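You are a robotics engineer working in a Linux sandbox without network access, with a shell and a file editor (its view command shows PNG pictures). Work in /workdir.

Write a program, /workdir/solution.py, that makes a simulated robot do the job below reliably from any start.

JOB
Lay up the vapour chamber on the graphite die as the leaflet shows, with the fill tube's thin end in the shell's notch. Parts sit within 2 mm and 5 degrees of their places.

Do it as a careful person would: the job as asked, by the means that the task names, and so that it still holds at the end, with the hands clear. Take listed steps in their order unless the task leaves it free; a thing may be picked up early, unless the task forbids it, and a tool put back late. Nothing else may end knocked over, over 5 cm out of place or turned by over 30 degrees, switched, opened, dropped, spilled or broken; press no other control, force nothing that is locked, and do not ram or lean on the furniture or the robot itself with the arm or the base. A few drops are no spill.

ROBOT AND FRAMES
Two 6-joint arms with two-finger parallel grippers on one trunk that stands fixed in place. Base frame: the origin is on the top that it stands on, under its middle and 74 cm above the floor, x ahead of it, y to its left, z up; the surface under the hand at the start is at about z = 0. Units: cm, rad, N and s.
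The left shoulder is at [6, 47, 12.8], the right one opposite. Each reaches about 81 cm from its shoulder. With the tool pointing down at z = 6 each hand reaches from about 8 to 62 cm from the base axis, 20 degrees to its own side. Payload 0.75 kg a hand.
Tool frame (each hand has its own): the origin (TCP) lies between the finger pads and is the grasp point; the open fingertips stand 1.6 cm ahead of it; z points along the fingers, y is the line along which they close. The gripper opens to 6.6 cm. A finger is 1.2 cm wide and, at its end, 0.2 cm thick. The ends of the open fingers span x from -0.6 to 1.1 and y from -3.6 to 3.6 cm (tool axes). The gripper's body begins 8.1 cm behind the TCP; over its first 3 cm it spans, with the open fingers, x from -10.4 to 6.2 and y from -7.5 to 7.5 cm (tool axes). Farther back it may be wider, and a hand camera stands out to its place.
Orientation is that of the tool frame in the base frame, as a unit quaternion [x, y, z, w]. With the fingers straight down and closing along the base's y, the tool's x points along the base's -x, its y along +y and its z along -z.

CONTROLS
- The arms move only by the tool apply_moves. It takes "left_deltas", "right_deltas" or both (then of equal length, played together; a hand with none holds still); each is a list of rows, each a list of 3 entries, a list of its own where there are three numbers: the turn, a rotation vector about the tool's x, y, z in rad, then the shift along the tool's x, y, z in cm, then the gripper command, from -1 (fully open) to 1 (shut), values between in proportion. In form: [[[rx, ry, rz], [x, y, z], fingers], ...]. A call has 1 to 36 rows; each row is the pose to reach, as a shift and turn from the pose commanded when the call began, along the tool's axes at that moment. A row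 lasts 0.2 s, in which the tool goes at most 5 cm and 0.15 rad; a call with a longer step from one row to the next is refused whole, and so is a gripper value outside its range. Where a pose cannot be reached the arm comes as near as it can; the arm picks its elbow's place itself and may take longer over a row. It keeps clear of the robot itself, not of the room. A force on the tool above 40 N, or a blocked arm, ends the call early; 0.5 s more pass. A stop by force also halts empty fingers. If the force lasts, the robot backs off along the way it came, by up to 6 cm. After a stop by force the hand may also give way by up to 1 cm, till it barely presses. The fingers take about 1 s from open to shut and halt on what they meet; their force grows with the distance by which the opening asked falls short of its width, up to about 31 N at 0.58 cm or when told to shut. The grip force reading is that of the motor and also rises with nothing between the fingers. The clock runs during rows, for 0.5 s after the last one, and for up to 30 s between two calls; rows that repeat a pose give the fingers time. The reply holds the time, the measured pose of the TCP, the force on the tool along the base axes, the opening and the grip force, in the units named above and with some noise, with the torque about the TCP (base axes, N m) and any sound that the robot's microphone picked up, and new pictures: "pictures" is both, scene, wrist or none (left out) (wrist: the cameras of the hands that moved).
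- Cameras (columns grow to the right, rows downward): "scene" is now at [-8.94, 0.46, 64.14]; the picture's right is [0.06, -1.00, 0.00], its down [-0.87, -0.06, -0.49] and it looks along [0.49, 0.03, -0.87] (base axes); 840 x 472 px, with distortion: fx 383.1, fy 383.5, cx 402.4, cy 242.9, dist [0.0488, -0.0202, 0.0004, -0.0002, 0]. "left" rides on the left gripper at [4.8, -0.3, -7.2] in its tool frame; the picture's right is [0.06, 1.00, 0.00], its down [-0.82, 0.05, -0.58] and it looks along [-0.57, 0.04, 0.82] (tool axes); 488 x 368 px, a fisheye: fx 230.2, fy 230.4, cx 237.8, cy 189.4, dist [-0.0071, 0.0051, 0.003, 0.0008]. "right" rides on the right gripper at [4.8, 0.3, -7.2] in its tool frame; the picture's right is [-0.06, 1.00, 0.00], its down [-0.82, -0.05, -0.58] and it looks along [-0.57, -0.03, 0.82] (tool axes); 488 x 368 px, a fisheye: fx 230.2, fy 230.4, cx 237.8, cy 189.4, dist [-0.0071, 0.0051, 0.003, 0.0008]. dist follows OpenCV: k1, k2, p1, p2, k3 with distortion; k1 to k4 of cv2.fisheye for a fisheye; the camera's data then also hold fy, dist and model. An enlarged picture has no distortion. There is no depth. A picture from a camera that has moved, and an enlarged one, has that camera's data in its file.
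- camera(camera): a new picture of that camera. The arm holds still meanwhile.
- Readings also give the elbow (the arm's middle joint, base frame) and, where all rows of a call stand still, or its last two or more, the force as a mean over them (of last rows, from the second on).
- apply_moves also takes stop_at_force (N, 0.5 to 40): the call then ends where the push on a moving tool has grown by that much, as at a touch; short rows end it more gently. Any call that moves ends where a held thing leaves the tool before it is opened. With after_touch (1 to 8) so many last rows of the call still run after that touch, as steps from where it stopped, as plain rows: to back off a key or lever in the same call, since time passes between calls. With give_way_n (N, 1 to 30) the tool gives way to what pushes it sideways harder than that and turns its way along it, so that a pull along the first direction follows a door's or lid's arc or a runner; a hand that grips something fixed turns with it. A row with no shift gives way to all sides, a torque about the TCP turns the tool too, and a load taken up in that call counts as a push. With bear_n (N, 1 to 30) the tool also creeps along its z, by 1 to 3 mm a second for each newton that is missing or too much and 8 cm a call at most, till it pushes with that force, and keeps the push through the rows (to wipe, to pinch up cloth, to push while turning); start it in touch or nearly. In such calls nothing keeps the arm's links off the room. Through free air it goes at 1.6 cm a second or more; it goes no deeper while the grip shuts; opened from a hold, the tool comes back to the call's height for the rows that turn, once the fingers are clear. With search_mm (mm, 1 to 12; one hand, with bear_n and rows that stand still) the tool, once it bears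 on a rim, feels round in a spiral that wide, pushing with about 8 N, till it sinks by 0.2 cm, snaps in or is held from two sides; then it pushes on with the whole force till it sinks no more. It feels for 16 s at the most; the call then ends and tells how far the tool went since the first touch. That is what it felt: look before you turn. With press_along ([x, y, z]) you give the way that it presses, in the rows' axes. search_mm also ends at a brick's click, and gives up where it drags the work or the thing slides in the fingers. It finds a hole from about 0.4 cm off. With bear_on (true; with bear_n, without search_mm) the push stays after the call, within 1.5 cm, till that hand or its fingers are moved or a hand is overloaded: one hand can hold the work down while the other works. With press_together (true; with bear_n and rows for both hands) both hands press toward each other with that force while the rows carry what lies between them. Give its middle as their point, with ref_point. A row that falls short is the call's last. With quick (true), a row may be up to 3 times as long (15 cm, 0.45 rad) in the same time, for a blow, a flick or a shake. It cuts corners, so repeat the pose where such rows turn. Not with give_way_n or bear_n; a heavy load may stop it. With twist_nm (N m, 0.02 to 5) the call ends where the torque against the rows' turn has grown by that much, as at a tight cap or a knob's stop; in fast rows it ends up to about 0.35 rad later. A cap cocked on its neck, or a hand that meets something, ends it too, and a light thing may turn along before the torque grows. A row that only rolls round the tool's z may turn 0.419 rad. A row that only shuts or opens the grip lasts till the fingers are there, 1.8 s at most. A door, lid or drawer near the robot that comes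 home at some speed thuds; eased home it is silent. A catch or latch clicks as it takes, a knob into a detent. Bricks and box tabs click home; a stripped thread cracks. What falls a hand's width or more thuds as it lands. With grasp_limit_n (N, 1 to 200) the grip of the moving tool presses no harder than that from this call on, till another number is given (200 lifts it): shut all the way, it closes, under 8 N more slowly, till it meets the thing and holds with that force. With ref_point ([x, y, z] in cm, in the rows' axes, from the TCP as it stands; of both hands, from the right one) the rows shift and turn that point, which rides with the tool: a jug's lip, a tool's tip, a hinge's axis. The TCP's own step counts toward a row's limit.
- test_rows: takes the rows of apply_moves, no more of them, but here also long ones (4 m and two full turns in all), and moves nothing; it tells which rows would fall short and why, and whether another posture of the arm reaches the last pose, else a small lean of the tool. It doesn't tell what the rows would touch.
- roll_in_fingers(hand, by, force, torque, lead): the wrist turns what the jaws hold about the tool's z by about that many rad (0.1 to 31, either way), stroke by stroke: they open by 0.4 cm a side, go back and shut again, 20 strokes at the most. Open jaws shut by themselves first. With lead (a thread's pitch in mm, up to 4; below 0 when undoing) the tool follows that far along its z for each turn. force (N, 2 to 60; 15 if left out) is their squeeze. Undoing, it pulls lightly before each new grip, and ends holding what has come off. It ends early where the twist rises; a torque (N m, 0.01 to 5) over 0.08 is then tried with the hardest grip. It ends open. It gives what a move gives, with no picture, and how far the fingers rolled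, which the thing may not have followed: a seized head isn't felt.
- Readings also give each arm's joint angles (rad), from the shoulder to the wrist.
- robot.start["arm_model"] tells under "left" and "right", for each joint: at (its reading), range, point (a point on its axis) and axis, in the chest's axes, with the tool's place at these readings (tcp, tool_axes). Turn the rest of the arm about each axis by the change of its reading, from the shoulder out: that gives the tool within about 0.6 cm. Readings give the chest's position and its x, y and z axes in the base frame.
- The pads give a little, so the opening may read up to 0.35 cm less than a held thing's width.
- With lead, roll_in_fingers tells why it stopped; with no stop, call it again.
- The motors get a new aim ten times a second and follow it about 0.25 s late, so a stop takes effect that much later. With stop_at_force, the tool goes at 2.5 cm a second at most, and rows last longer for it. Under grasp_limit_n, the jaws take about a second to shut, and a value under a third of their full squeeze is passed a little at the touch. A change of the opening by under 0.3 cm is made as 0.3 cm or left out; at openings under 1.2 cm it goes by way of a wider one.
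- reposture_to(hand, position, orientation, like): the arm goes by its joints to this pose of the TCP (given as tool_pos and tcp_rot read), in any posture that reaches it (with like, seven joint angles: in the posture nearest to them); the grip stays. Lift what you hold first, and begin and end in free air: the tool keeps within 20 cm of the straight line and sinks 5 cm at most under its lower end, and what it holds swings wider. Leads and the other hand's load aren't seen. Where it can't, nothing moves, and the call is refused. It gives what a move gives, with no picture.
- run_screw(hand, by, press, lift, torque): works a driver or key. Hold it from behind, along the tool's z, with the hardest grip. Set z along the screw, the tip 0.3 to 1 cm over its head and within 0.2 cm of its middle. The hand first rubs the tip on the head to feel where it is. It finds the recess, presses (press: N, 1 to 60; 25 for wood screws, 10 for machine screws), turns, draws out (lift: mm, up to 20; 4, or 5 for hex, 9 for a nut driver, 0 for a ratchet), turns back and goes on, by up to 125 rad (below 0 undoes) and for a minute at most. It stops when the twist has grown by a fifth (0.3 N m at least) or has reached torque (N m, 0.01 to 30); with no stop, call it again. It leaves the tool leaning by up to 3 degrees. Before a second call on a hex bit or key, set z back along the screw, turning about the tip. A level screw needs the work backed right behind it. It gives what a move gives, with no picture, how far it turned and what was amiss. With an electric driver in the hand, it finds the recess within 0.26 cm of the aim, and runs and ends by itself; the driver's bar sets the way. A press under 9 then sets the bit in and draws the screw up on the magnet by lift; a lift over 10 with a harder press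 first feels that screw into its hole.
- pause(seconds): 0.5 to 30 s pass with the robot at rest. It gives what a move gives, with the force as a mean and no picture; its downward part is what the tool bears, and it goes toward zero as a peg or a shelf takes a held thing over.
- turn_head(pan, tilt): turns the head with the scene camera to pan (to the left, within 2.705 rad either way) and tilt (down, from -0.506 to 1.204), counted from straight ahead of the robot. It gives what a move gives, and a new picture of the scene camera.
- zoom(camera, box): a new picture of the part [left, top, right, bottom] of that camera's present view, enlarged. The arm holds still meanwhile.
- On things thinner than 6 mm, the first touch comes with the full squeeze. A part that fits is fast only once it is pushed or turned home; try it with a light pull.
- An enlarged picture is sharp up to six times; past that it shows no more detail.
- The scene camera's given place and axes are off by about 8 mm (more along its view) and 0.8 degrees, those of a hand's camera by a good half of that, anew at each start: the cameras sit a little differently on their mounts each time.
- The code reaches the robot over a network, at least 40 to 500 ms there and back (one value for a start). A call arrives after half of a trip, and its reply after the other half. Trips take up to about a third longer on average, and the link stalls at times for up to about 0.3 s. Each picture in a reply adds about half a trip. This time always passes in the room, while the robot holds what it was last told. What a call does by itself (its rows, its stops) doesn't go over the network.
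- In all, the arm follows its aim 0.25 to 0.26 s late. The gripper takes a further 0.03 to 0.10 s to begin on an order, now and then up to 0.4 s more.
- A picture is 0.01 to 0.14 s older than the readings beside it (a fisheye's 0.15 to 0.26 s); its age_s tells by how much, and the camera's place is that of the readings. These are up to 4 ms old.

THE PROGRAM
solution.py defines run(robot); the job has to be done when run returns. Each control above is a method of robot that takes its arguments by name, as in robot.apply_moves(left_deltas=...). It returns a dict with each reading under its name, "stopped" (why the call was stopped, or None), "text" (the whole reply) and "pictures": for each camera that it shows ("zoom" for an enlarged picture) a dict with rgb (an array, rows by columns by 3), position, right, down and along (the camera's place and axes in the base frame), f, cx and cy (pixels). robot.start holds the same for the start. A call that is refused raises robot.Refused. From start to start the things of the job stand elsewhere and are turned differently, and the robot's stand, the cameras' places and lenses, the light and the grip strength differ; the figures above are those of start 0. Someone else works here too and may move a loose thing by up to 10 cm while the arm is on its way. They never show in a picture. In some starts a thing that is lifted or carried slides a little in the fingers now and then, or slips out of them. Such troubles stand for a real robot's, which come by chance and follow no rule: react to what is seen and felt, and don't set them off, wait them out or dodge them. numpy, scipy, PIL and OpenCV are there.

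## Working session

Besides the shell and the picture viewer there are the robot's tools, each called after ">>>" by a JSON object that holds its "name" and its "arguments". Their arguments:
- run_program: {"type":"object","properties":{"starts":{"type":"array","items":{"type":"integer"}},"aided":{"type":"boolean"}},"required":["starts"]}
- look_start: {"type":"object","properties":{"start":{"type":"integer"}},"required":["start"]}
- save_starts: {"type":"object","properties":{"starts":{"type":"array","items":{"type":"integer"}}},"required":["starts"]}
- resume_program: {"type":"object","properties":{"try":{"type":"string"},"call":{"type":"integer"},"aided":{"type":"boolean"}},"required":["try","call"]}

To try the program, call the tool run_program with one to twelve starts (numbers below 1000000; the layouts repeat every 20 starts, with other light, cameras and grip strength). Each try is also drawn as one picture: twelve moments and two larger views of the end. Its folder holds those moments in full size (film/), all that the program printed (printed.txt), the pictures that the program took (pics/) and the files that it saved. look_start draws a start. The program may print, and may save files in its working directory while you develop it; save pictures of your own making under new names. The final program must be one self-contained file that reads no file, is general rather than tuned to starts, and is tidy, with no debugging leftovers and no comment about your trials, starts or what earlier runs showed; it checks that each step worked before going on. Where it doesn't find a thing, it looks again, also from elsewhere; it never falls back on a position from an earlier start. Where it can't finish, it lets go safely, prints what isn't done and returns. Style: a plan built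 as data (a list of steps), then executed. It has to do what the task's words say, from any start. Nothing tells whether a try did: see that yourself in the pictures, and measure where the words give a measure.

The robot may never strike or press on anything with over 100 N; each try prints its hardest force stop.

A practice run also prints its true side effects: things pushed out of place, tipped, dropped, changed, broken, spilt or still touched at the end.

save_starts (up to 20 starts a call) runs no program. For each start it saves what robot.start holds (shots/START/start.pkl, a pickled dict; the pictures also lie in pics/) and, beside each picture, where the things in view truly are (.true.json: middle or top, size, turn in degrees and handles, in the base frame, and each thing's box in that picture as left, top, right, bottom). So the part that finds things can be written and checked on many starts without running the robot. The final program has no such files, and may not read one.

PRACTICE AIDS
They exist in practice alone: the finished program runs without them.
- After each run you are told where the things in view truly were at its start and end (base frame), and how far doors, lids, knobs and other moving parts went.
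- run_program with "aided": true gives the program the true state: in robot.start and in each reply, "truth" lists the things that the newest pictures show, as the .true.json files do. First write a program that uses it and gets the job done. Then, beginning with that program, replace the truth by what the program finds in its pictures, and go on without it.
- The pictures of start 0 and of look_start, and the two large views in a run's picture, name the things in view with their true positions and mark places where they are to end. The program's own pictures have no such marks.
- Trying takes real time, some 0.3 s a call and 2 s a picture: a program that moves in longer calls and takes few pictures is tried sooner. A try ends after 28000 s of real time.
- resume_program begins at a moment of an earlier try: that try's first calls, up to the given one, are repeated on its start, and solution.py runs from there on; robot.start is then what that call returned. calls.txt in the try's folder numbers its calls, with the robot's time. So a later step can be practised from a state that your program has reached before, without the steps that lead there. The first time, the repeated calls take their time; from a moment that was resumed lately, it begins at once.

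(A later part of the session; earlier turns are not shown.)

>>> {"name": "run_program", "arguments": {"starts": [0,1,2,5]}}

```text
start 0: the program ran to its end; ended at 508 s after 482 calls; force stops 0; side effects: none; picture: runs/013_start0/film.png
truly, at the start (base frame, cm): milled shell middle [4.0, 25.1, 2.3], turned -94.0 degrees; holed wick middle [12.4, 24.5, 1.9], turned -94.0 degrees; sintered ring middle [21.2, -19.0, 2.0], turned -95.0 degrees; sintered ring middle [20.8, -23.5, 2.0], turned -95.0 degrees; sintered ring middle [20.3, -27.9, 2.0], turned -95.0 degrees; fill tube middle [16.3, -25.3, 2.2], turned -95.0 degrees; closing sheet middle [20.9, 23.9, 1.9], turned -94.0 degrees; pressure block middle [5.6, -12.6, 1.5], turned 106.0 degrees; ring weight middle [30.2, -12.5, 1.3], turned -46.0 degrees; lay-up leaflet middle [46.6, 16.0, 13.3], turned -91.0 degrees; pegged board middle [18.2, -23.2, 1.1], turned -95.0 degrees; ribbed board middle [12.4, 24.5, 0.9], turned -94.0 degrees; mesh roll middle [53.0, -42.0, 8.0], turned -80.0 degrees; mesh roll middle [51.5, -51.5, 8.0], turned -105.0 degrees
truly, at the end (base frame, cm): milled shell middle [25.0, 5.0, 3.9], turned -90.0 degrees; sintered ring middle [25.0, 7.8, 4.0], turned -89.0 degrees; fill tube middle [20.0, 2.4, 3.9], turned -90.0 degrees; closing sheet middle [25.0, 5.0, 4.3], turned -90.0 degrees; pressure block middle [25.0, 5.1, 6.0], turned 90.0 degrees; ring weight middle [24.9, 5.1, 7.4], turned 61.0 degrees; mesh roll middle [51.5, -51.5, 8.0], turned -105.0 degrees; shell carton middle [49.5, 55.0, 5.5], turned -86.0 degrees; mesh roll middle [53.0, -42.0, 8.0], turned -80.0 degrees; pegged board middle [18.1, -23.2, 1.1], turned -95.0 degrees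; ribbed board middle [12.4, 24.5, 0.9], turned -94.0 degrees; lay-up leaflet middle [46.6, 16.0, 13.3], turned -91.0 degrees
72  4.81  7.91] innov [ 0.3 -0.2 -0.2] mm [-0.2  0.  -0.1] deg  die:0.63 shee:0.68 bloc:0.17 weig:0.72 tube:0.55 hold [-0.44 -0.03  1.2 ] d [-0.  -0.   0.1] mm [-0.1  0.  -0. ] deg MISS [-1.3  0.8  5.8] mm [0.1 0.9 0.3] deg 3.8s
[466 489] TEXT apply_moves ["right joints allow a turn about the tool's z of: [5.585, -0.349]"]
[466 489]    shift -0.63 [ 0.2  0.  -1.5] mm [ 0.1 -0.   0. ] deg F [1.0, 3.6, 0.4]
[468 489] look r [24.73  4.83  7.76] innov [-0.1  0.2  0.1] mm [-0.  0. -0.] deg  die:0.57 shee:0.70 bloc:0.17 weig:0.71 tube:0.55 hold [-0.44 -0.03  1.2 ] d [-0. -0.  0.] mm [ 0. -0.  0.] deg MISS [-1.2  1.   4.3] mm [0.1 0.9 0.2] deg 3.7s
[469 491] TEXT apply_moves ["right joints allow a turn about the tool's z of: [5.585, -0.349]"]
[469 491]    shift -0.48 [-0.   0.  -1.7] mm [0. 0. 0.] deg F [1.1, 0.9, 1.1]
[471 491] look r [24.72  4.83  7.58] innov [-0.  -0.1 -0.1] mm [-0. -0.  0.] deg  die:0.58 shee:0.69 bloc:0.19 weig:0.72 tube:0.54 hold [-0.44 -0.03  1.2 ] d [-0.  0. -0.] mm [-0.1  0.  -0. ] deg MISS [-1.2  0.9  2.6] mm [0.  0.8 0.3] deg 4.5s
[472 493] TEXT apply_moves ["right joints allow a turn about the tool's z of: [5.585, -0.349]"]
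[472 493]    shift -0.31 [-0.  -0.3 -1.8] mm [0.1 0.1 0. ] deg F [2.6, 9.9, 3.5]
[474 493] look r [24.71  4.79  7.37] innov [-0.1 -0.  -0.3] mm [-0. -0. -0.] deg  die:0.57 shee:0.75 bloc:0.19 weig:0.72 tube:0.46 hold [-0.44 -0.02  1.2 ] d [-0.  0. -0.] mm [-0.1 -0.  -0. ] deg MISS [-1.3  0.5  0.5] mm [0.  0.8 0.3] deg 5.0s
[474 493] LET GO [24.57  4.69  6.11]
[475 495] TEXT apply_moves ["right joints allow a turn about the tool's z of: [5.585, -0.349]"]
[476 496] TEXT apply_moves ["right joints allow a turn about the tool's z of: [5.585, -0.349]"]
[476 496]    grip 5.9 -> 5.9 0.0 [-0.2 -0.6 -0.1] mm [-0.1  0.   0. ] deg
[477 497] TEXT apply_moves ["right joints allow a turn about the tool's z of: [5.585, -0.349]"]
[477 497]    shift 2.50 [ 0.8  1.2 30. ] mm [ 0.6 -0.3 -0. ] deg F [0.2, -0.3, -5.2]
[479 497] look r [24.8   4.96 10.34] innov [ 0.3  1.1 -0.2] mm [ 0.2 -0.1  0.1] deg  die:0.66 shee:0.80 bloc:0.16 weig:0.14  2.0s
[479 497] VERIFY weight True evidence 0.62 [-1.3  0.4 -0.4] mm [0.1 0.6 0. ] deg
[480 500] TEXT apply_moves ["right joints allow a turn about the tool's z of: [5.585, -0.349]"]
[480 500]    shift 1.66 [ 0.3  1.1 20.4] mm [ 0. -0.  0.] deg F [-0.1, 0.4, -5.5]
[481 508] TEXT apply_moves ["right joints allow a turn about the tool's z of: [2.967, -2.967]"]
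The lay-up is done.
[482 508] real 1086 s

start 1: the program ran to its end; ended at 482 s after 317 calls; force stops 0; side effects: none; picture: runs/013_start1/film.png
truly, at the start (base frame, cm): milled shell middle [18.5, 24.1, 2.3], turned -63.0 degrees; holed wick middle [26.1, 27.9, 1.9], turned -63.0 degrees; sintered ring middle [19.3, -4.6, 2.0], turned -66.0 degrees; sintered ring middle [21.1, -8.7, 2.0], turned -66.0 degrees; sintered ring middle [23.0, -12.8, 2.0], turned -66.0 degrees; fill tube middle [18.2, -12.6, 2.2], turned -66.0 degrees; closing sheet middle [33.7, 31.7, 1.9], turned -63.0 degrees; pressure block middle [35.2, -17.1, 1.5], turned -56.0 degrees; ring weight middle [22.2, -32.1, 1.3], turned 43.0 degrees; ribbed board middle [26.1, 27.9, 0.9], turned -63.0 degrees; pegged board middle [18.8, -9.8, 1.1], turned -66.0 degrees; lay-up leaflet middle [56.5, 11.2, 13.3], turned -92.0 degrees
truly, at the end (base frame, cm): milled shell middle [35.0, 5.0, 3.9], turned -90.0 degrees; holed wick middle [35.0, 5.0, 3.7], turned -89.0 degrees; sintered ring middle [35.0, 7.8, 4.0], turned -67.0 degrees; sintered ring middle [35.0, 5.0, 4.0], turned -43.0 degrees; sintered ring middle [35.0, 2.2, 4.0], turned 55.0 degrees; fill tube middle [30.0, 2.4, 3.9], turned -90.0 degrees; closing sheet middle [33.5, 16.4, 2.4], turned -82.0 degrees; pressure block middle [35.2, -17.1, 1.5], turned -56.0 degrees; ring weight middle [22.2, -32.1, 1.3], turned 43.0 degrees; ribbed board middle [26.1, 27.9, 0.9], turned -63.0 degrees; mesh roll middle [61.5, -51.5, 8.0], turned -105.0 degrees; shell carton middle [59.5, 55.0, 5.5], turned -86.0 degrees; mesh roll middle [63.0, -42.0, 8.0], turned -80.0 degrees
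one
[305 466] TEXT apply_moves ["left joints allow a turn about the tool's z of: [2.443, -3.491]"]
[306 467] TEXT apply_moves ["left joints allow a turn about the tool's z of: [2.443, -3.491]"]
[306 467]    grip 1.1 -> 1.15 0.0 [ 0.8 -1.1  3.8] mm [-0.6 -0.5 -0. ] deg
[307 469] TEXT apply_moves ["left joints allow a turn about the tool's z of: [2.443, -3.491]"]
[307 469]    shift 2.50 [ 0.9 -0.8 33.8] mm [-0.8 -0.8 -0. ] deg F [0.7, 0.1, -5.7]
[309 474] TEXT apply_moves ["left joints allow a turn about the tool's z of: [2.967, -2.967]"]
[316 475]    fit sheet [33.01 17.06  1.92] yaw 117 tilt 3 0.221
[317 475]    fit sheet [36.36  4.99  1.77] yaw 92 tilt 2 0.203
[317 475]    fit sheet [36.12  7.6   1.68] yaw 91 tilt 3 -0.174
[317 475]   thing die [34.55  5.34  0.01] -89.1 tilt 0  fixed
[317 475]   thing ribbed board [25.24 28.31  0.01] 117.6 tilt 0  
[317 475]   thing pegged board [18.42 -9.84 -0.  ] 114.9 tilt 0  
[317 475] recover failed TypeError("can't multiply sequence by non-int of type 'numpy.bool'")
Traceback (most recent call last):
  File "solution.py", line 1594, in run
    try: _run(Tap(robot))
         ~~~~^^^^^^^^^^^^
  File "solution.py", line 1497, in run
    while left and job.do(left[0]):
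                   ~~~~~~^^^^^^^^^
  File "solution.py", line 1489, in do
    self.recover(keep_hold=count % 3 > 0)
    ~~~~~~~~~~~~^^^^^^^^^^^^^^^^^^^^^^^^^
  File "solution.py", line 1525, in <lambda>
    f=getattr(cls,name);g=lambda *a,**k:w(f,*a,**k);setattr(cls,name,staticmethod(g) if static else g)
                                        ~^^^^^^^^^^
  File "solution.py", line 1576, in _
    try: return f(j,**k)
                ~^^^^^^^
  File "solution.py", line 1477, in recover
    self.survey()
    ~~~~~~~~~~~^^
  File "solution.py", line 1284, in survey
    self.bench.survey()
    ~~~~~~~~~~~~~~~~~^^
  File "solution.py", line 1525, in <lambda>
    f=getattr(cls,name);g=lambda *a,**k:w(f,*a,**k);setattr(cls,name,staticmethod(g) if static else g)
                                        ~^^^^^^^^^^
  File "solution.py", line 1535, in _
    for t in b.things: say('  thing',t.name,t.position,round(np.degrees(yaw_of(t.frame)),1),'tilt %.0f'%np.degrees(tilt_of(t.frame)),'STRAY'*t.stray,'fixed'*t.fixed)
                                                                                                                                                     ~~~~~~~^~~~~~~~
TypeError: can't multiply sequence by non-int of type 'numpy.bool'

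[317 475] real 614 s

start 2: the program ran to its end; ended at 410 s after 365 calls; force stops 0; side effects: none; picture: runs/013_start2/film.png
truly, at the start (base frame, cm): milled shell middle [8.9, 24.8, 2.3], turned -85.0 degrees; holed wick middle [17.4, 25.5, 1.9], turned -85.0 degrees; sintered ring middle [18.7, -18.4, 2.0], turned -106.0 degrees; sintered ring middle [17.4, -22.8, 2.0], turned -106.0 degrees; sintered ring middle [16.1, -27.1, 2.0], turned -106.0 degrees; fill tube middle [12.7, -23.8, 2.2], turned -106.0 degrees; closing sheet middle [25.8, 26.3, 1.9], turned -85.0 degrees; pressure block middle [30.3, -34.5, 1.5], turned -90.0 degrees; ring weight middle [38.8, -12.4, 1.3], turned -90.0 degrees; lay-up leaflet middle [53.2, 7.5, 13.3], turned -89.0 degrees; ribbed board middle [17.4, 25.5, 0.9], turned -85.0 degrees; pegged board middle [14.9, -22.0, 1.1], turned -106.0 degrees
truly, at the end (base frame, cm): milled shell middle [30.0, 0.0, 3.9], turned -90.0 degrees; sintered ring middle [30.1, 2.8, 4.0], turned -92.0 degrees; fill tube middle [25.0, -2.6, 3.9], turned -90.0 degrees; closing sheet middle [30.0, 0.0, 4.3], turned -90.0 degrees; pressure block middle [22.9, -32.7, 1.5], turned -86.0 degrees; ring weight middle [38.8, -12.4, 1.3], turned -90.0 degrees; ribbed board middle [17.4, 25.5, 0.9], turned -85.0 degrees; shell carton middle [54.5, 50.0, 5.5], turned -86.0 degrees; mesh roll middle [56.5, -56.5, 8.0], turned -105.0 degrees; mesh roll middle [58.0, -47.0, 8.0], turned -80.0 degrees; pegged board middle [14.9, -22.2, 1.1], turned -106.0 degrees
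0.76  1.4s
[352 399] TEXT apply_moves ["right joints allow a turn about the tool's z of: [4.014, -1.92]"]
[354 399] look r [ 29.96 -33.77   5.9 ] innov [ 0.1  0.6 -0.3] mm [-0.1 -0.1 -0. ] deg   1.7s
pressure block on the pins: the block is not where it was
[354 399] RECOVER {'keep_hold': True}
[355 401] TEXT apply_moves ["right joints allow a turn about the tool's z of: [4.014, -1.92]"]
[356 403] TEXT apply_moves ["right joints allow a turn about the tool's z of: [4.014, -1.92]"]
[356 403]    shift 6.18 [ 0.8  0.1 62.6] mm [ 0.1 -0.3 -0.1] deg F [0.5, -0.6, -6.2]
[358 407] TEXT apply_moves ["right joints allow a turn about the tool's z of: [2.967, -2.967]"]
[365 408]    fit block [ 22.25 -32.27   0.31] yaw 94 tilt 1 0.486
[365 408]   thing die [29.26  0.78  0.  ] -89.4 tilt 0  fixed
[365 408]   thing ribbed board [16.36 26.34 -0.  ] 95.5 tilt 0  
[365 408]   thing pegged board [ 14.25 -21.8   -0.01] 74.3 tilt 0  
[365 408] recover failed TypeError("can't multiply sequence by non-int of type 'numpy.bool'")
Traceback (most recent call last):
  File "solution.py", line 1594, in run
    try: _run(Tap(robot))
         ~~~~^^^^^^^^^^^^
  File "solution.py", line 1497, in run
    while left and job.do(left[0]):
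                   ~~~~~~^^^^^^^^^
  File "solution.py", line 1489, in do
    self.recover(keep_hold=count % 3 > 0)
    ~~~~~~~~~~~~^^^^^^^^^^^^^^^^^^^^^^^^^
  File "solution.py", line 1525, in <lambda>
    f=getattr(cls,name);g=lambda *a,**k:w(f,*a,**k);setattr(cls,name,staticmethod(g) if static else g)
                                        ~^^^^^^^^^^
  File "solution.py", line 1576, in _
    try: return f(j,**k)
                ~^^^^^^^
  File "solution.py", line 1477, in recover
    self.survey()
    ~~~~~~~~~~~^^
  File "solution.py", line 1284, in survey
    self.bench.survey()
    ~~~~~~~~~~~~~~~~~^^
  File "solution.py", line 1525, in <lambda>
    f=getattr(cls,name);g=lambda *a,**k:w(f,*a,**k);setattr(cls,name,staticmethod(g) if static else g)
                                        ~^^^^^^^^^^
  File "solution.py", line 1535, in _
    for t in b.things: say('  thing',t.name,t.position,round(np.degrees(yaw_of(t.frame)),1),'tilt %.0f'%np.degrees(tilt_of(t.frame)),'STRAY'*t.stray,'fixed'*t.fixed)
                                                                                                                                                     ~~~~~~~^~~~~~~~
TypeError: can't multiply sequence by non-int of type 'numpy.bool'

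[365 408] real 549 s

start 5: the program ran to its end; ended at 606 s after 513 calls; force stops 0; side effects: none; picture: runs/013_start5/film.png
truly, at the start (base frame, cm): milled shell middle [15.0, 25.1, 2.3], turned -74.0 degrees; holed wick middle [23.1, 27.4, 1.9], turned -74.0 degrees; sintered ring middle [25.0, -24.5, 2.0], turned -108.0 degrees; sintered ring middle [23.6, -28.8, 2.0], turned -108.0 degrees; sintered ring middle [22.2, -33.0, 2.0], turned -108.0 degrees; fill tube middle [18.9, -29.6, 2.2], turned -108.0 degrees; closing sheet middle [31.3, 29.7, 1.9], turned -74.0 degrees; pressure block middle [43.2, -35.0, 1.5], turned -49.0 degrees; ring weight middle [9.3, -4.4, 1.3], turned 122.0 degrees; lay-up leaflet middle [52.1, -2.3, 13.3], turned -89.0 degrees; pegged board middle [21.2, -27.9, 1.1], turned -108.0 degrees; ribbed board middle [23.1, 27.4, 0.9], turned -74.0 degrees; mesh roll middle [58.0, -47.0, 8.0], turned -80.0 degrees
truly, at the end (base frame, cm): milled shell middle [30.0, 0.0, 3.9], turned -90.0 degrees; fill tube middle [25.0, -2.6, 3.9], turned -90.0 degrees; closing sheet middle [30.0, 0.0, 4.3], turned -90.0 degrees; pressure block middle [30.0, 0.0, 6.0], turned 90.0 degrees; ring weight middle [30.1, 0.0, 7.4], turned 166.0 degrees; pegged board middle [21.1, -28.0, 1.1], turned -109.0 degrees; ribbed board middle [23.1, 27.4, 0.9], turned -74.0 degrees; shell carton middle [54.5, 50.0, 5.5], turned -86.0 degrees; mesh roll middle [56.5, -56.5, 8.0], turned -105.0 degrees; mesh roll middle [58.0, -47.0, 8.0], turned -80.0 degrees
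01] innov [-0.  -0.7  0.3] mm [-0.3  0.  -0. ] deg  die:0.56 shel:0.83 shee:0.73 bloc:0.54 weig:0.70 tube:0.70 hold [0.39 0.   1.28] d [-0. -0. -0.] mm [ 0.  0. -0.] deg MISS [-0.4 -1.1 16.4] mm [-0.1  0.2  0.1] deg 2.1s
[497 590] TEXT apply_moves ["left joints allow a turn about the tool's z of: [2.967, -2.967]"]
[497 590]    stroke [ 0.4 -0.4 -0.4] mm [ 0.   0.  -0.2] deg
[499 590] look l [30.51  0.39  8.97] innov [-0.1 -0.  -0.1] mm [-0.  -0.1  0. ] deg  die:0.56 shel:0.87 shee:0.73 bloc:0.52 weig:0.71 tube:0.73 hold [0.39 0.   1.28] d [ 0.  0. -0.] mm [-0. -0. -0.] deg MISS [ 0.3 -0.4 16. ] mm [ 0.  -0.  -0.2] deg 2.4s
[500 592] TEXT apply_moves ["left joints allow a turn about the tool's z of: [2.967, -2.967]"]
[500 592]    shift -0.90 [ 0.2 -0.7 -6.1] mm [-0.1 -0.   0. ] deg F [1.0, -1.5, 1.0]
[502 592] look l [30.56  0.3   8.36] innov [ 0.3 -0.2 -0.1] mm [0.4 0.1 0. ] deg  die:0.49 shel:0.86 shee:0.70 bloc:0.58 weig:0.69 tube:0.69 hold [0.39 0.   1.28] d [ 0.  0. -0.] mm [ 0.  0. -0.] deg MISS [ 0.8 -1.2  9.9] mm [ 0.3  0.  -0.2] deg 2.6s
[503 594] TEXT apply_moves ["left joints allow a turn about the tool's z of: [2.967, -2.967]"]
[503 594]    shift -1.04 [-0.  -0.7 -8.5] mm [-0.1  0.1  0. ] deg F [0.0, -0.9, 0.0]
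[505 594] look l [30.56  0.26  7.52] innov [0.1 0.2 0.1] mm [-0.1  0.1  0. ] deg  die:0.46 shel:0.87 shee:0.72 bloc:0.48 weig:0.68 hold [0.39 0.   1.28] d [-0. -0.  0.] mm [-0.  0.  0.] deg MISS [ 0.9 -1.7  1.5] mm [ 0.1  0.2 -0.1] deg 2.4s
[505 594] LET GO [30.47  0.49  6.2 ]
[506 596] TEXT apply_moves ["left joints allow a turn about the tool's z of: [2.967, -2.967]"]
[507 598] TEXT apply_moves ["left joints allow a turn about the tool's z of: [2.967, -2.967]"]
[507 598]    grip 6.0 -> 6.04 0.1 [0.2 0.6 0.3] mm [ 0.1 -0.1 -0.1] deg
[508 599] TEXT apply_moves ["left joints allow a turn about the tool's z of: [2.967, -2.967]"]
[508 599]    shift 2.50 [-0.4 -1.5 28.4] mm [-0.3  0.  -0.1] deg F [-0.2, -0.3, -5.4]
[510 599] look l [30.56  0.16 10.44] innov [ 0.2 -0.2  0.6] mm [ 0.1 -0.   0.1] deg  die:0.62 shel:0.88 shee:0.73 bloc:0.43 weig:0.09  2.0s
[510 599] VERIFY weight True evidence 0.54 [ 0.5 -1.2  0.6] mm [0.9 0.1 0. ] deg
[511 601] TEXT apply_moves ["left joints allow a turn about the tool's z of: [2.967, -2.967]"]
[511 601]    shift 1.56 [ 0.8 -1.1 16.1] mm [-0.1  0.   0. ] deg F [0.0, 0.3, -5.5]
[512 606] TEXT apply_moves ["left joints allow a turn about the tool's z of: [2.967, -2.967]"]
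The lay-up is done.
[513 606] real 1182 s
```

```bash
cd /workdir; cat > dev/lg.sh <<'E'
#!/bin/bash
# lg.sh run [pattern]: filtered log
grep -v "joints allow a turn" /workdir/runs/$1*/printed.txt | cut -c1-${W:-250}
E
chmod +x dev/lg.sh; for r in 013_start0 013_start1 013_start2 013_start5; do echo == $r; dev/lg.sh $r | grep -v -E "stroke|shift|look|grip|thing|fit |LET GO"; done
```

```text
== 013_start0
[5 8] calib left True cam from tips [ 4.68 -0.21 -8.83] [-1.4  1.4  2. ] mm [ 0.2 -0.2 -0.2] deg
[6 8] calib right True cam from tips [ 4.    0.17 -8.83] [ 0.  -2.7 -2.1] mm [-0.   0.2  0.3] deg
[17 8] PICK shell left cost 0.03 tool z in part [ 0.  0. -1.] at [ 3.58 24.78  1.8 ] 
[20 26]       way round: twin 0.252 own 0.262
[23 28]       way round: twin 0.310 own 0.327
[26 31]       way round: twin 0.297 own 0.306
[29 36] PLACE shell on the die's pins [24.69  4.63  3.41]
[57 58] VERIFY shell True evidence 0.40 [ 0.1 -0.5 -0.5] mm [-0.1  0.2  0.2] deg
[57 58] PICK wick left cost 0.04 tool z in part [ 0.  0. -1.] at [12.09 24.16  1.8 ] 
[70 72] PLACE wick over the posts [24.7   4.58  3.61]
[91 93] VERIFY wick True evidence 0.35 [ 0.2 -0.6 -0.7] mm [-0.5  0.2  0.4] deg
[91 93] PICK ring right cost 1.21 tool z in part [-0.2   0.   -0.98] at [ 20.92 -19.48   1.8 ] 
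[106 115] PLACE ring on post 1 [24.68  7.38  3.81]
[145 162] VERIFY ring True evidence 0.24 [-0.5 -0.8  1.1] mm [-0.1 -0.1 -0. ] deg
[145 162] PICK ring right cost 0.09 tool z in part [ 0.  0. -1.] at [ 20.5  -23.99   1.8 ] 
[159 179] PLACE ring on post 2 [24.7   4.58  3.81]
[183 202] VERIFY ring True evidence 0.26 [ 0.  -1.   0.8] mm [ 0.7  0.6 -0. ] deg
[183 202] PICK ring right cost 0.02 tool z in part [ 0.  0. -1.] at [ 20.08 -28.5    1.8 ] 
[196 218] PLACE ring on post 3 [24.71  1.78  3.8 ]
[225 245] VERIFY ring True evidence 0.30 [ 0.3 -0.   0.6] mm [ 0.7 -0.   0. ] deg
[225 245] PICK tube right cost 0.13 tool z in part [ 0.  0. -1.] at [ 16.03 -25.88   2.2 ] 
[229 251]       way round: twin 0.077 own 0.294
[232 253]       way round: twin 0.116 own 0.335
[235 256]       way round: twin 0.120 own 0.301
[238 261] PLACE fill tube in the forks and the notch [19.68  2.02  3.92]
[259 280] VERIFY tube True evidence 0.36 [ 0.5  0.5 -0.9] mm [ 0.  -1.   0.1] deg
[259 280] PICK sheet left cost 0.05 tool z in part [ 0.  0. -1.] at [20.57 23.54  1.81] 
[275 302] PLACE closing sheet on the pins [24.69  4.63  4.21]
[300 322] VERIFY sheet True evidence 1.03 [0.3 0.4 0.3] mm [ 0.2  0.2 -0. ] deg
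[300 322] PICK block right cost 0.47 tool z in part [ 0.  0. -1.] at [  5.22 -13.02   0.01] 
[315 343] PLACE pressure block on the pins [24.69  4.63  4.46]
[347 377] VERIFY block True evidence 0.52 [ 0.1  0.1 -1.3] mm [ 1.4  0.5 -0.1] deg
[347 377] PICK weight right cost 0.20 tool z in part [ 0.  0. -1.] at [ 29.96 -12.95   0.  ] 
[361 394] PLACE ring weight on the block's peg [24.7   4.64  6.06]
ring weight on the block's peg: the weight does not go down onto its seat
[428 453] RECOVER {'keep_hold': True}
[431 456] PLACE ring weight on the block's peg [24.7   4.64  6.06]
[479 497] VERIFY weight True evidence 0.62 [-1.3  0.4 -0.4] mm [0.1 0.6 0. ] deg
The lay-up is done.
[482 508] real 1086 s
== 013_start1
[5 9] calib left True cam from tips [ 4.54 -0.29 -8.57] [-0.5  1.1 -1.2] mm [ 0.6 -0.4  0.3] deg
[6 9] calib right True cam from tips [ 4.14  0.73 -7.94] [-5.1  3.4 -8.2] mm [0.1 0.3 0.2] deg
[17 9] PICK shell left cost 0.04 tool z in part [ 0.  0. -1.] at [17.65 24.35  1.81] 
[20 32]       way round: twin 0.330 own 0.341
[23 36]       way round: twin 0.317 own 0.324
[26 40]       way round: twin 0.325 own 0.336
[29 47] PLACE shell on the die's pins [34.54  5.35  3.41]
[57 81] VERIFY shell True evidence 0.45 [ 0.3 -0.4 -0.4] mm [0.  0.2 0.2] deg
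[57 81] PICK wick left cost 0.05 tool z in part [ 0.  0. -1.] at [25.24 28.27  1.8 ] 
[71 105] PLACE wick over the posts [34.57  5.31  3.61]
[93 136] VERIFY wick True evidence 0.35 [ 0.3 -0.7 -0.9] mm [-0.4  0.3  0.4] deg
[93 136] PICK ring left cost 0.03 tool z in part [ 0.  0. -1.] at [18.92 -4.6   1.8 ] 
[106 158] PLACE ring on post 1 [34.51  8.11  3.81]
[127 184] VERIFY ring True evidence 0.34 [ 0.4 -0.1  1.2] mm [ 0.1 -0.4  0. ] deg
[127 184] PICK ring left cost 1.22 tool z in part [-0.2   0.   -0.98] at [20.86 -8.72  1.8 ] 
[140 208] PLACE ring on post 2 [34.57  5.31  3.81]
ring on post 2: the die is not where it was
[164 240] RECOVER {'keep_hold': True}
[167 248] PLACE ring on post 2 [34.57  5.31  3.81]
[188 275] VERIFY ring True evidence 0.35 [-0.6  0.4  1.8] mm [ 0.4 -0.5  0. ] deg
[188 275] PICK ring right cost 0.66 tool z in part [ 0.  0. -1.] at [ 22.79 -12.84   1.8 ] 
[203 304] PLACE ring on post 3 [34.62  2.51  3.82]
[239 358] VERIFY ring True evidence 0.33 [ 0.  -0.4 -0.1] mm [0.  0.1 0. ] deg
[239 358] PICK tube right cost 0.24 tool z in part [ 0.  0. -1.] at [ 17.96 -12.64   2.2 ] 
[243 365]       way round: twin 0.114 own 0.315
[246 369]       way round: twin 0.135 own 0.367
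[249 373]       way round: twin 0.135 own 0.437
[252 380] PLACE fill tube in the forks and the notch [29.57  2.66  3.92]
[285 425] VERIFY tube True evidence 0.42 [ 0.6  0.5 -0.4] mm [-0.   0.9  0.1] deg
[285 425] PICK sheet left cost 0.07 tool z in part [ 0.  0. -1.] at [32.79 32.21  1.8 ] 
[301 457] PLACE closing sheet on the pins [34.54  5.35  4.21]
[303 463] RECOVER {'keep_hold': True}
[317 475] recover failed TypeError("can't multiply sequence by non-int of type 'numpy.bool'")
Traceback (most recent call last):
  File "solution.py", line 1594, in run
    try: _run(Tap(robot))
         ~~~~^^^^^^^^^^^^
  File "solution.py", line 1497, in run
    while left and job.do(left[0]):
                   ~~~~~~^^^^^^^^^
  File "solution.py", line 1489, in do
    self.recover(keep_hold=count % 3 > 0)
    ~~~~~~~~~~~~^^^^^^^^^^^^^^^^^^^^^^^^^
  File "solution.py", line 1525, in <lambda>
    f=getattr(cls,name);g=lambda *a,**k:w(f,*a,**k);setattr(cls,name,staticmethod(g) if static else g)
                                        ~^^^^^^^^^^
  File "solution.py", line 1576, in _
    try: return f(j,**k)
                ~^^^^^^^
  File "solution.py", line 1477, in recover
    self.survey()
    ~~~~~~~~~~~^^
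  File "solution.py", line 1284, in survey
    self.bench.survey()
    ~~~~~~~~~~~~~~~~~^^
  File "solution.py", line 1525, in <lambda>
    f=getattr(cls,name);g=lambda *a,**k:w(f,*a,**k);setattr(cls,name,staticmethod(g) if static else g)
                                        ~^^^^^^^^^^
  File "solution.py", line 1535, in _
TypeError: can't multiply sequence by non-int of type 'numpy.bool'

[317 475] real 614 s
== 013_start2
[5 8] calib left True cam from tips [ 4.77 -0.56 -8.84] [2.  2.4 2.5] mm [ 0.2 -0.3 -0.5] deg
[6 8] calib right True cam from tips [ 4.44  0.47 -8.2 ] [-0.7  5.  -4.2] mm [ 0.   0.1 -0.4] deg
[17 8] PICK shell left cost 0.03 tool z in part [ 0.  0. -1.] at [ 7.9  25.57  1.81] 
[20 25]       way round: twin 0.410 own 0.419
[23 27]       way round: twin 0.325 own 0.337
[26 30]       way round: twin 0.325 own 0.336
[29 35] PLACE shell on the die's pins [29.26  0.78  3.4 ]
[61 60] VERIFY shell True evidence 0.42 [ 0.1 -0.5 -0.5] mm [ 0.   0.2 -0.2] deg
[61 60] PICK wick left cost 0.05 tool z in part [ 0.  0. -1.] at [16.38 26.36  1.8 ] 
[74 75] PLACE wick over the posts [29.27  0.73  3.6 ]
[97 99] VERIFY wick True evidence 0.23 [ 0.9 -1.3 -1.6] mm [-0.3 -0.1  0.1] deg
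[97 99] PICK ring right cost 0.26 tool z in part [ 0.  0. -1.] at [ 18.1  -17.95   1.8 ] 
[112 121] PLACE ring on post 1 [29.25  3.53  3.8 ]
[156 179] VERIFY ring True evidence 0.32 [ 0.1 -1.   0.8] mm [-0.3  0.2 -0. ] deg
[156 179] PICK ring right cost 0.01 tool z in part [ 0.  0. -1.] at [ 16.86 -22.34   1.8 ] 
[169 194] PLACE ring on post 2 [29.27  0.73  3.8 ]
[212 246] VERIFY ring True evidence 0.29 [ 0.2 -1.   0.3] mm [-0.2 -0.  -0. ] deg
[212 246] PICK ring right cost 0.01 tool z in part [ 0.  0. -1.] at [ 15.61 -26.73   1.8 ] 
[226 263] PLACE ring on post 3 [29.29 -2.07  3.8 ]
[264 301] VERIFY ring True evidence 0.36 [-0.5 -0.9  0.7] mm [-0.4 -0.  -0. ] deg
[264 301] PICK tube right cost 0.14 tool z in part [ 0.  0. -1.] at [ 12.09 -23.39   2.2 ] 
[268 307]       way round: twin 0.139 own 0.396
[271 309]       way round: twin 0.142 own 0.438
[274 312]       way round: twin 0.086 own 0.399
[277 317] PLACE fill tube in the forks and the notch [24.28 -1.87  3.92]
[303 342] VERIFY tube True evidence 0.47 [ 0.5  0.3 -0. ] mm [-0.  -0.6  0.4] deg
[303 342] PICK sheet left cost 0.06 tool z in part [ 0.  0. -1.] at [24.83 27.16  1.8 ] 
[318 362] PLACE closing sheet on the pins [29.26  0.78  4.2 ]
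[345 386] VERIFY sheet True evidence 0.92 [ 0.3 -0.7 -0.1] mm [ 0.2 -0.2 -0. ] deg
[345 386] PICK block right cost 0.08 tool z in part [ 0.  0. -1.] at [ 29.94 -34.05   0.  ] 
pressure block on the pins: the block is not where it was
[354 399] RECOVER {'keep_hold': True}
[365 408] recover failed TypeError("can't multiply sequence by non-int of type 'numpy.bool'")
Traceback (most recent call last):
  File "solution.py", line 1594, in run
    try: _run(Tap(robot))
         ~~~~^^^^^^^^^^^^
  File "solution.py", line 1497, in run
    while left and job.do(left[0]):
                   ~~~~~~^^^^^^^^^
  File "solution.py", line 1489, in do
    self.recover(keep_hold=count % 3 > 0)
    ~~~~~~~~~~~~^^^^^^^^^^^^^^^^^^^^^^^^^
  File "solution.py", line 1525, in <lambda>
    f=getattr(cls,name);g=lambda *a,**k:w(f,*a,**k);setattr(cls,name,staticmethod(g) if static else g)
                                        ~^^^^^^^^^^
  File "solution.py", line 1576, in _
    try: return f(j,**k)
                ~^^^^^^^
  File "solution.py", line 1477, in recover
    self.survey()
    ~~~~~~~~~~~^^
  File "solution.py", line 1284, in survey
    self.bench.survey()
    ~~~~~~~~~~~~~~~~~^^
  File "solution.py", line 1525, in <lambda>
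    f=getattr(cls,name);g=lambda *a,**k:w(f,*a,**k);setattr(cls,name,staticmethod(g) if static else g)
                                        ~^^^^^^^^^^
  File "solution.py", line 1535, in _
TypeError: can't multiply sequence by non-int of type 'numpy.bool'

[365 408] real 549 s
== 013_start5
[5 8] calib left True cam from tips [ 4.7  -0.74 -8.94] [3.7 0.4 2.7] mm [ 0.4 -0.4 -0. ] deg
[6 8] calib right True cam from tips [ 4.55  0.34 -9.28] [-0.8 -3.   3.2] mm [-0.3  0.1 -0.1] deg
[16 8] PICK shell left cost 0.04 tool z in part [ 0.  0. -1.] at [15.16 25.49  1.79] 
[19 25]       way round: twin 0.392 own 0.403
[22 28]       way round: twin 0.357 own 0.369
[25 31]       way round: twin 0.374 own 0.385
[29 38] PLACE shell on the die's pins [30.36  0.56  3.4 ]
[64 71] VERIFY shell True evidence 0.50 [-0.1  0.  -0.7] mm [ 0.1 -0.2  0.2] deg
[64 71] PICK wick left cost 0.04 tool z in part [ 0.  0. -1.] at [23.32 27.91  1.8 ] 
[78 88] PLACE wick over the posts [30.35  0.56  3.6 ]
[108 128] VERIFY wick True evidence 0.43 [ 0.2 -0.9 -1. ] mm [-0.4  0.4 -0.7] deg
[108 128] PICK ring right cost 0.49 tool z in part [ 0.  0. -1.] at [ 24.17 -28.27   1.8 ] 
[123 149] PLACE ring on post 1 [30.32  3.36  3.8 ]
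[170 206] VERIFY ring True evidence 0.24 [-0.1 -0.4  1.8] mm [-0.1 -0.1 -0. ] deg
[170 206] PICK ring right cost 0.01 tool z in part [ 0.  0. -1.] at [ 25.57 -23.99   1.8 ] 
[184 226] PLACE ring on post 2 [30.35  0.56  3.8 ]
[206 249] VERIFY ring True evidence 0.29 [-0.5 -0.5  0.8] mm [0.2 0.1 0. ] deg
[206 249] PICK ring right cost 0.02 tool z in part [ 0.  0. -1.] at [ 22.77 -32.55   1.8 ] 
[219 265] PLACE ring on post 3 [30.38 -2.24  3.8 ]
[242 290] VERIFY ring True evidence 0.33 [0.  0.4 0.7] mm [ 0.5  0.  -0. ] deg
[242 290] PICK tube right cost 0.12 tool z in part [ 0.  0. -1.] at [ 19.4  -29.12   2.2 ] 
[246 297]       way round: twin 0.091 own 0.302
[249 299]       way round: twin 0.071 own 0.298
[252 302]       way round: twin 0.061 own 0.298
[255 307] PLACE fill tube in the forks and the notch [25.37 -2.07  3.91]
[280 331] VERIFY tube True evidence 0.38 [-0.5 -0.3  0.9] mm [-0.   0.6 -0.1] deg
[280 331] PICK sheet left cost 0.06 tool z in part [ 0.  0. -1.] at [31.49 30.3   1.8 ] 
[295 352] PLACE closing sheet on the pins [30.36  0.56  4.2 ]
[339 407] VERIFY sheet True evidence 1.11 [ 0.2 -0.5 -0. ] mm [ 0.1 -0.4  0.1] deg
[339 407] PICK block right cost 0.09 tool z in part [ 0.  0. -1.] at [ 43.87 -34.44   0.  ] 
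[355 428] PLACE pressure block on the pins [30.36  0.56  4.45]
[384 462] VERIFY block True evidence 0.42 [ 0.2  0.9 -1.1] mm [1.1 0.3 0.1] deg
[384 462] PICK weight left cost 0.03 tool z in part [ 0.  0. -1.] at [ 9.62 -3.92  0.  ] 
[402 489] PLACE ring weight on the block's peg [30.38  0.65  6.05]
ring weight on the block's peg: the weight does not go down onto its seat
[476 562] RECOVER {'keep_hold': True}
[480 567] PLACE ring weight on the block's peg [30.38  0.65  6.05]
[510 599] VERIFY weight True evidence 0.54 [ 0.5 -1.2  0.6] mm [0.9 0.1 0. ] deg
The lay-up is done.
[513 606] real 1182 s
```

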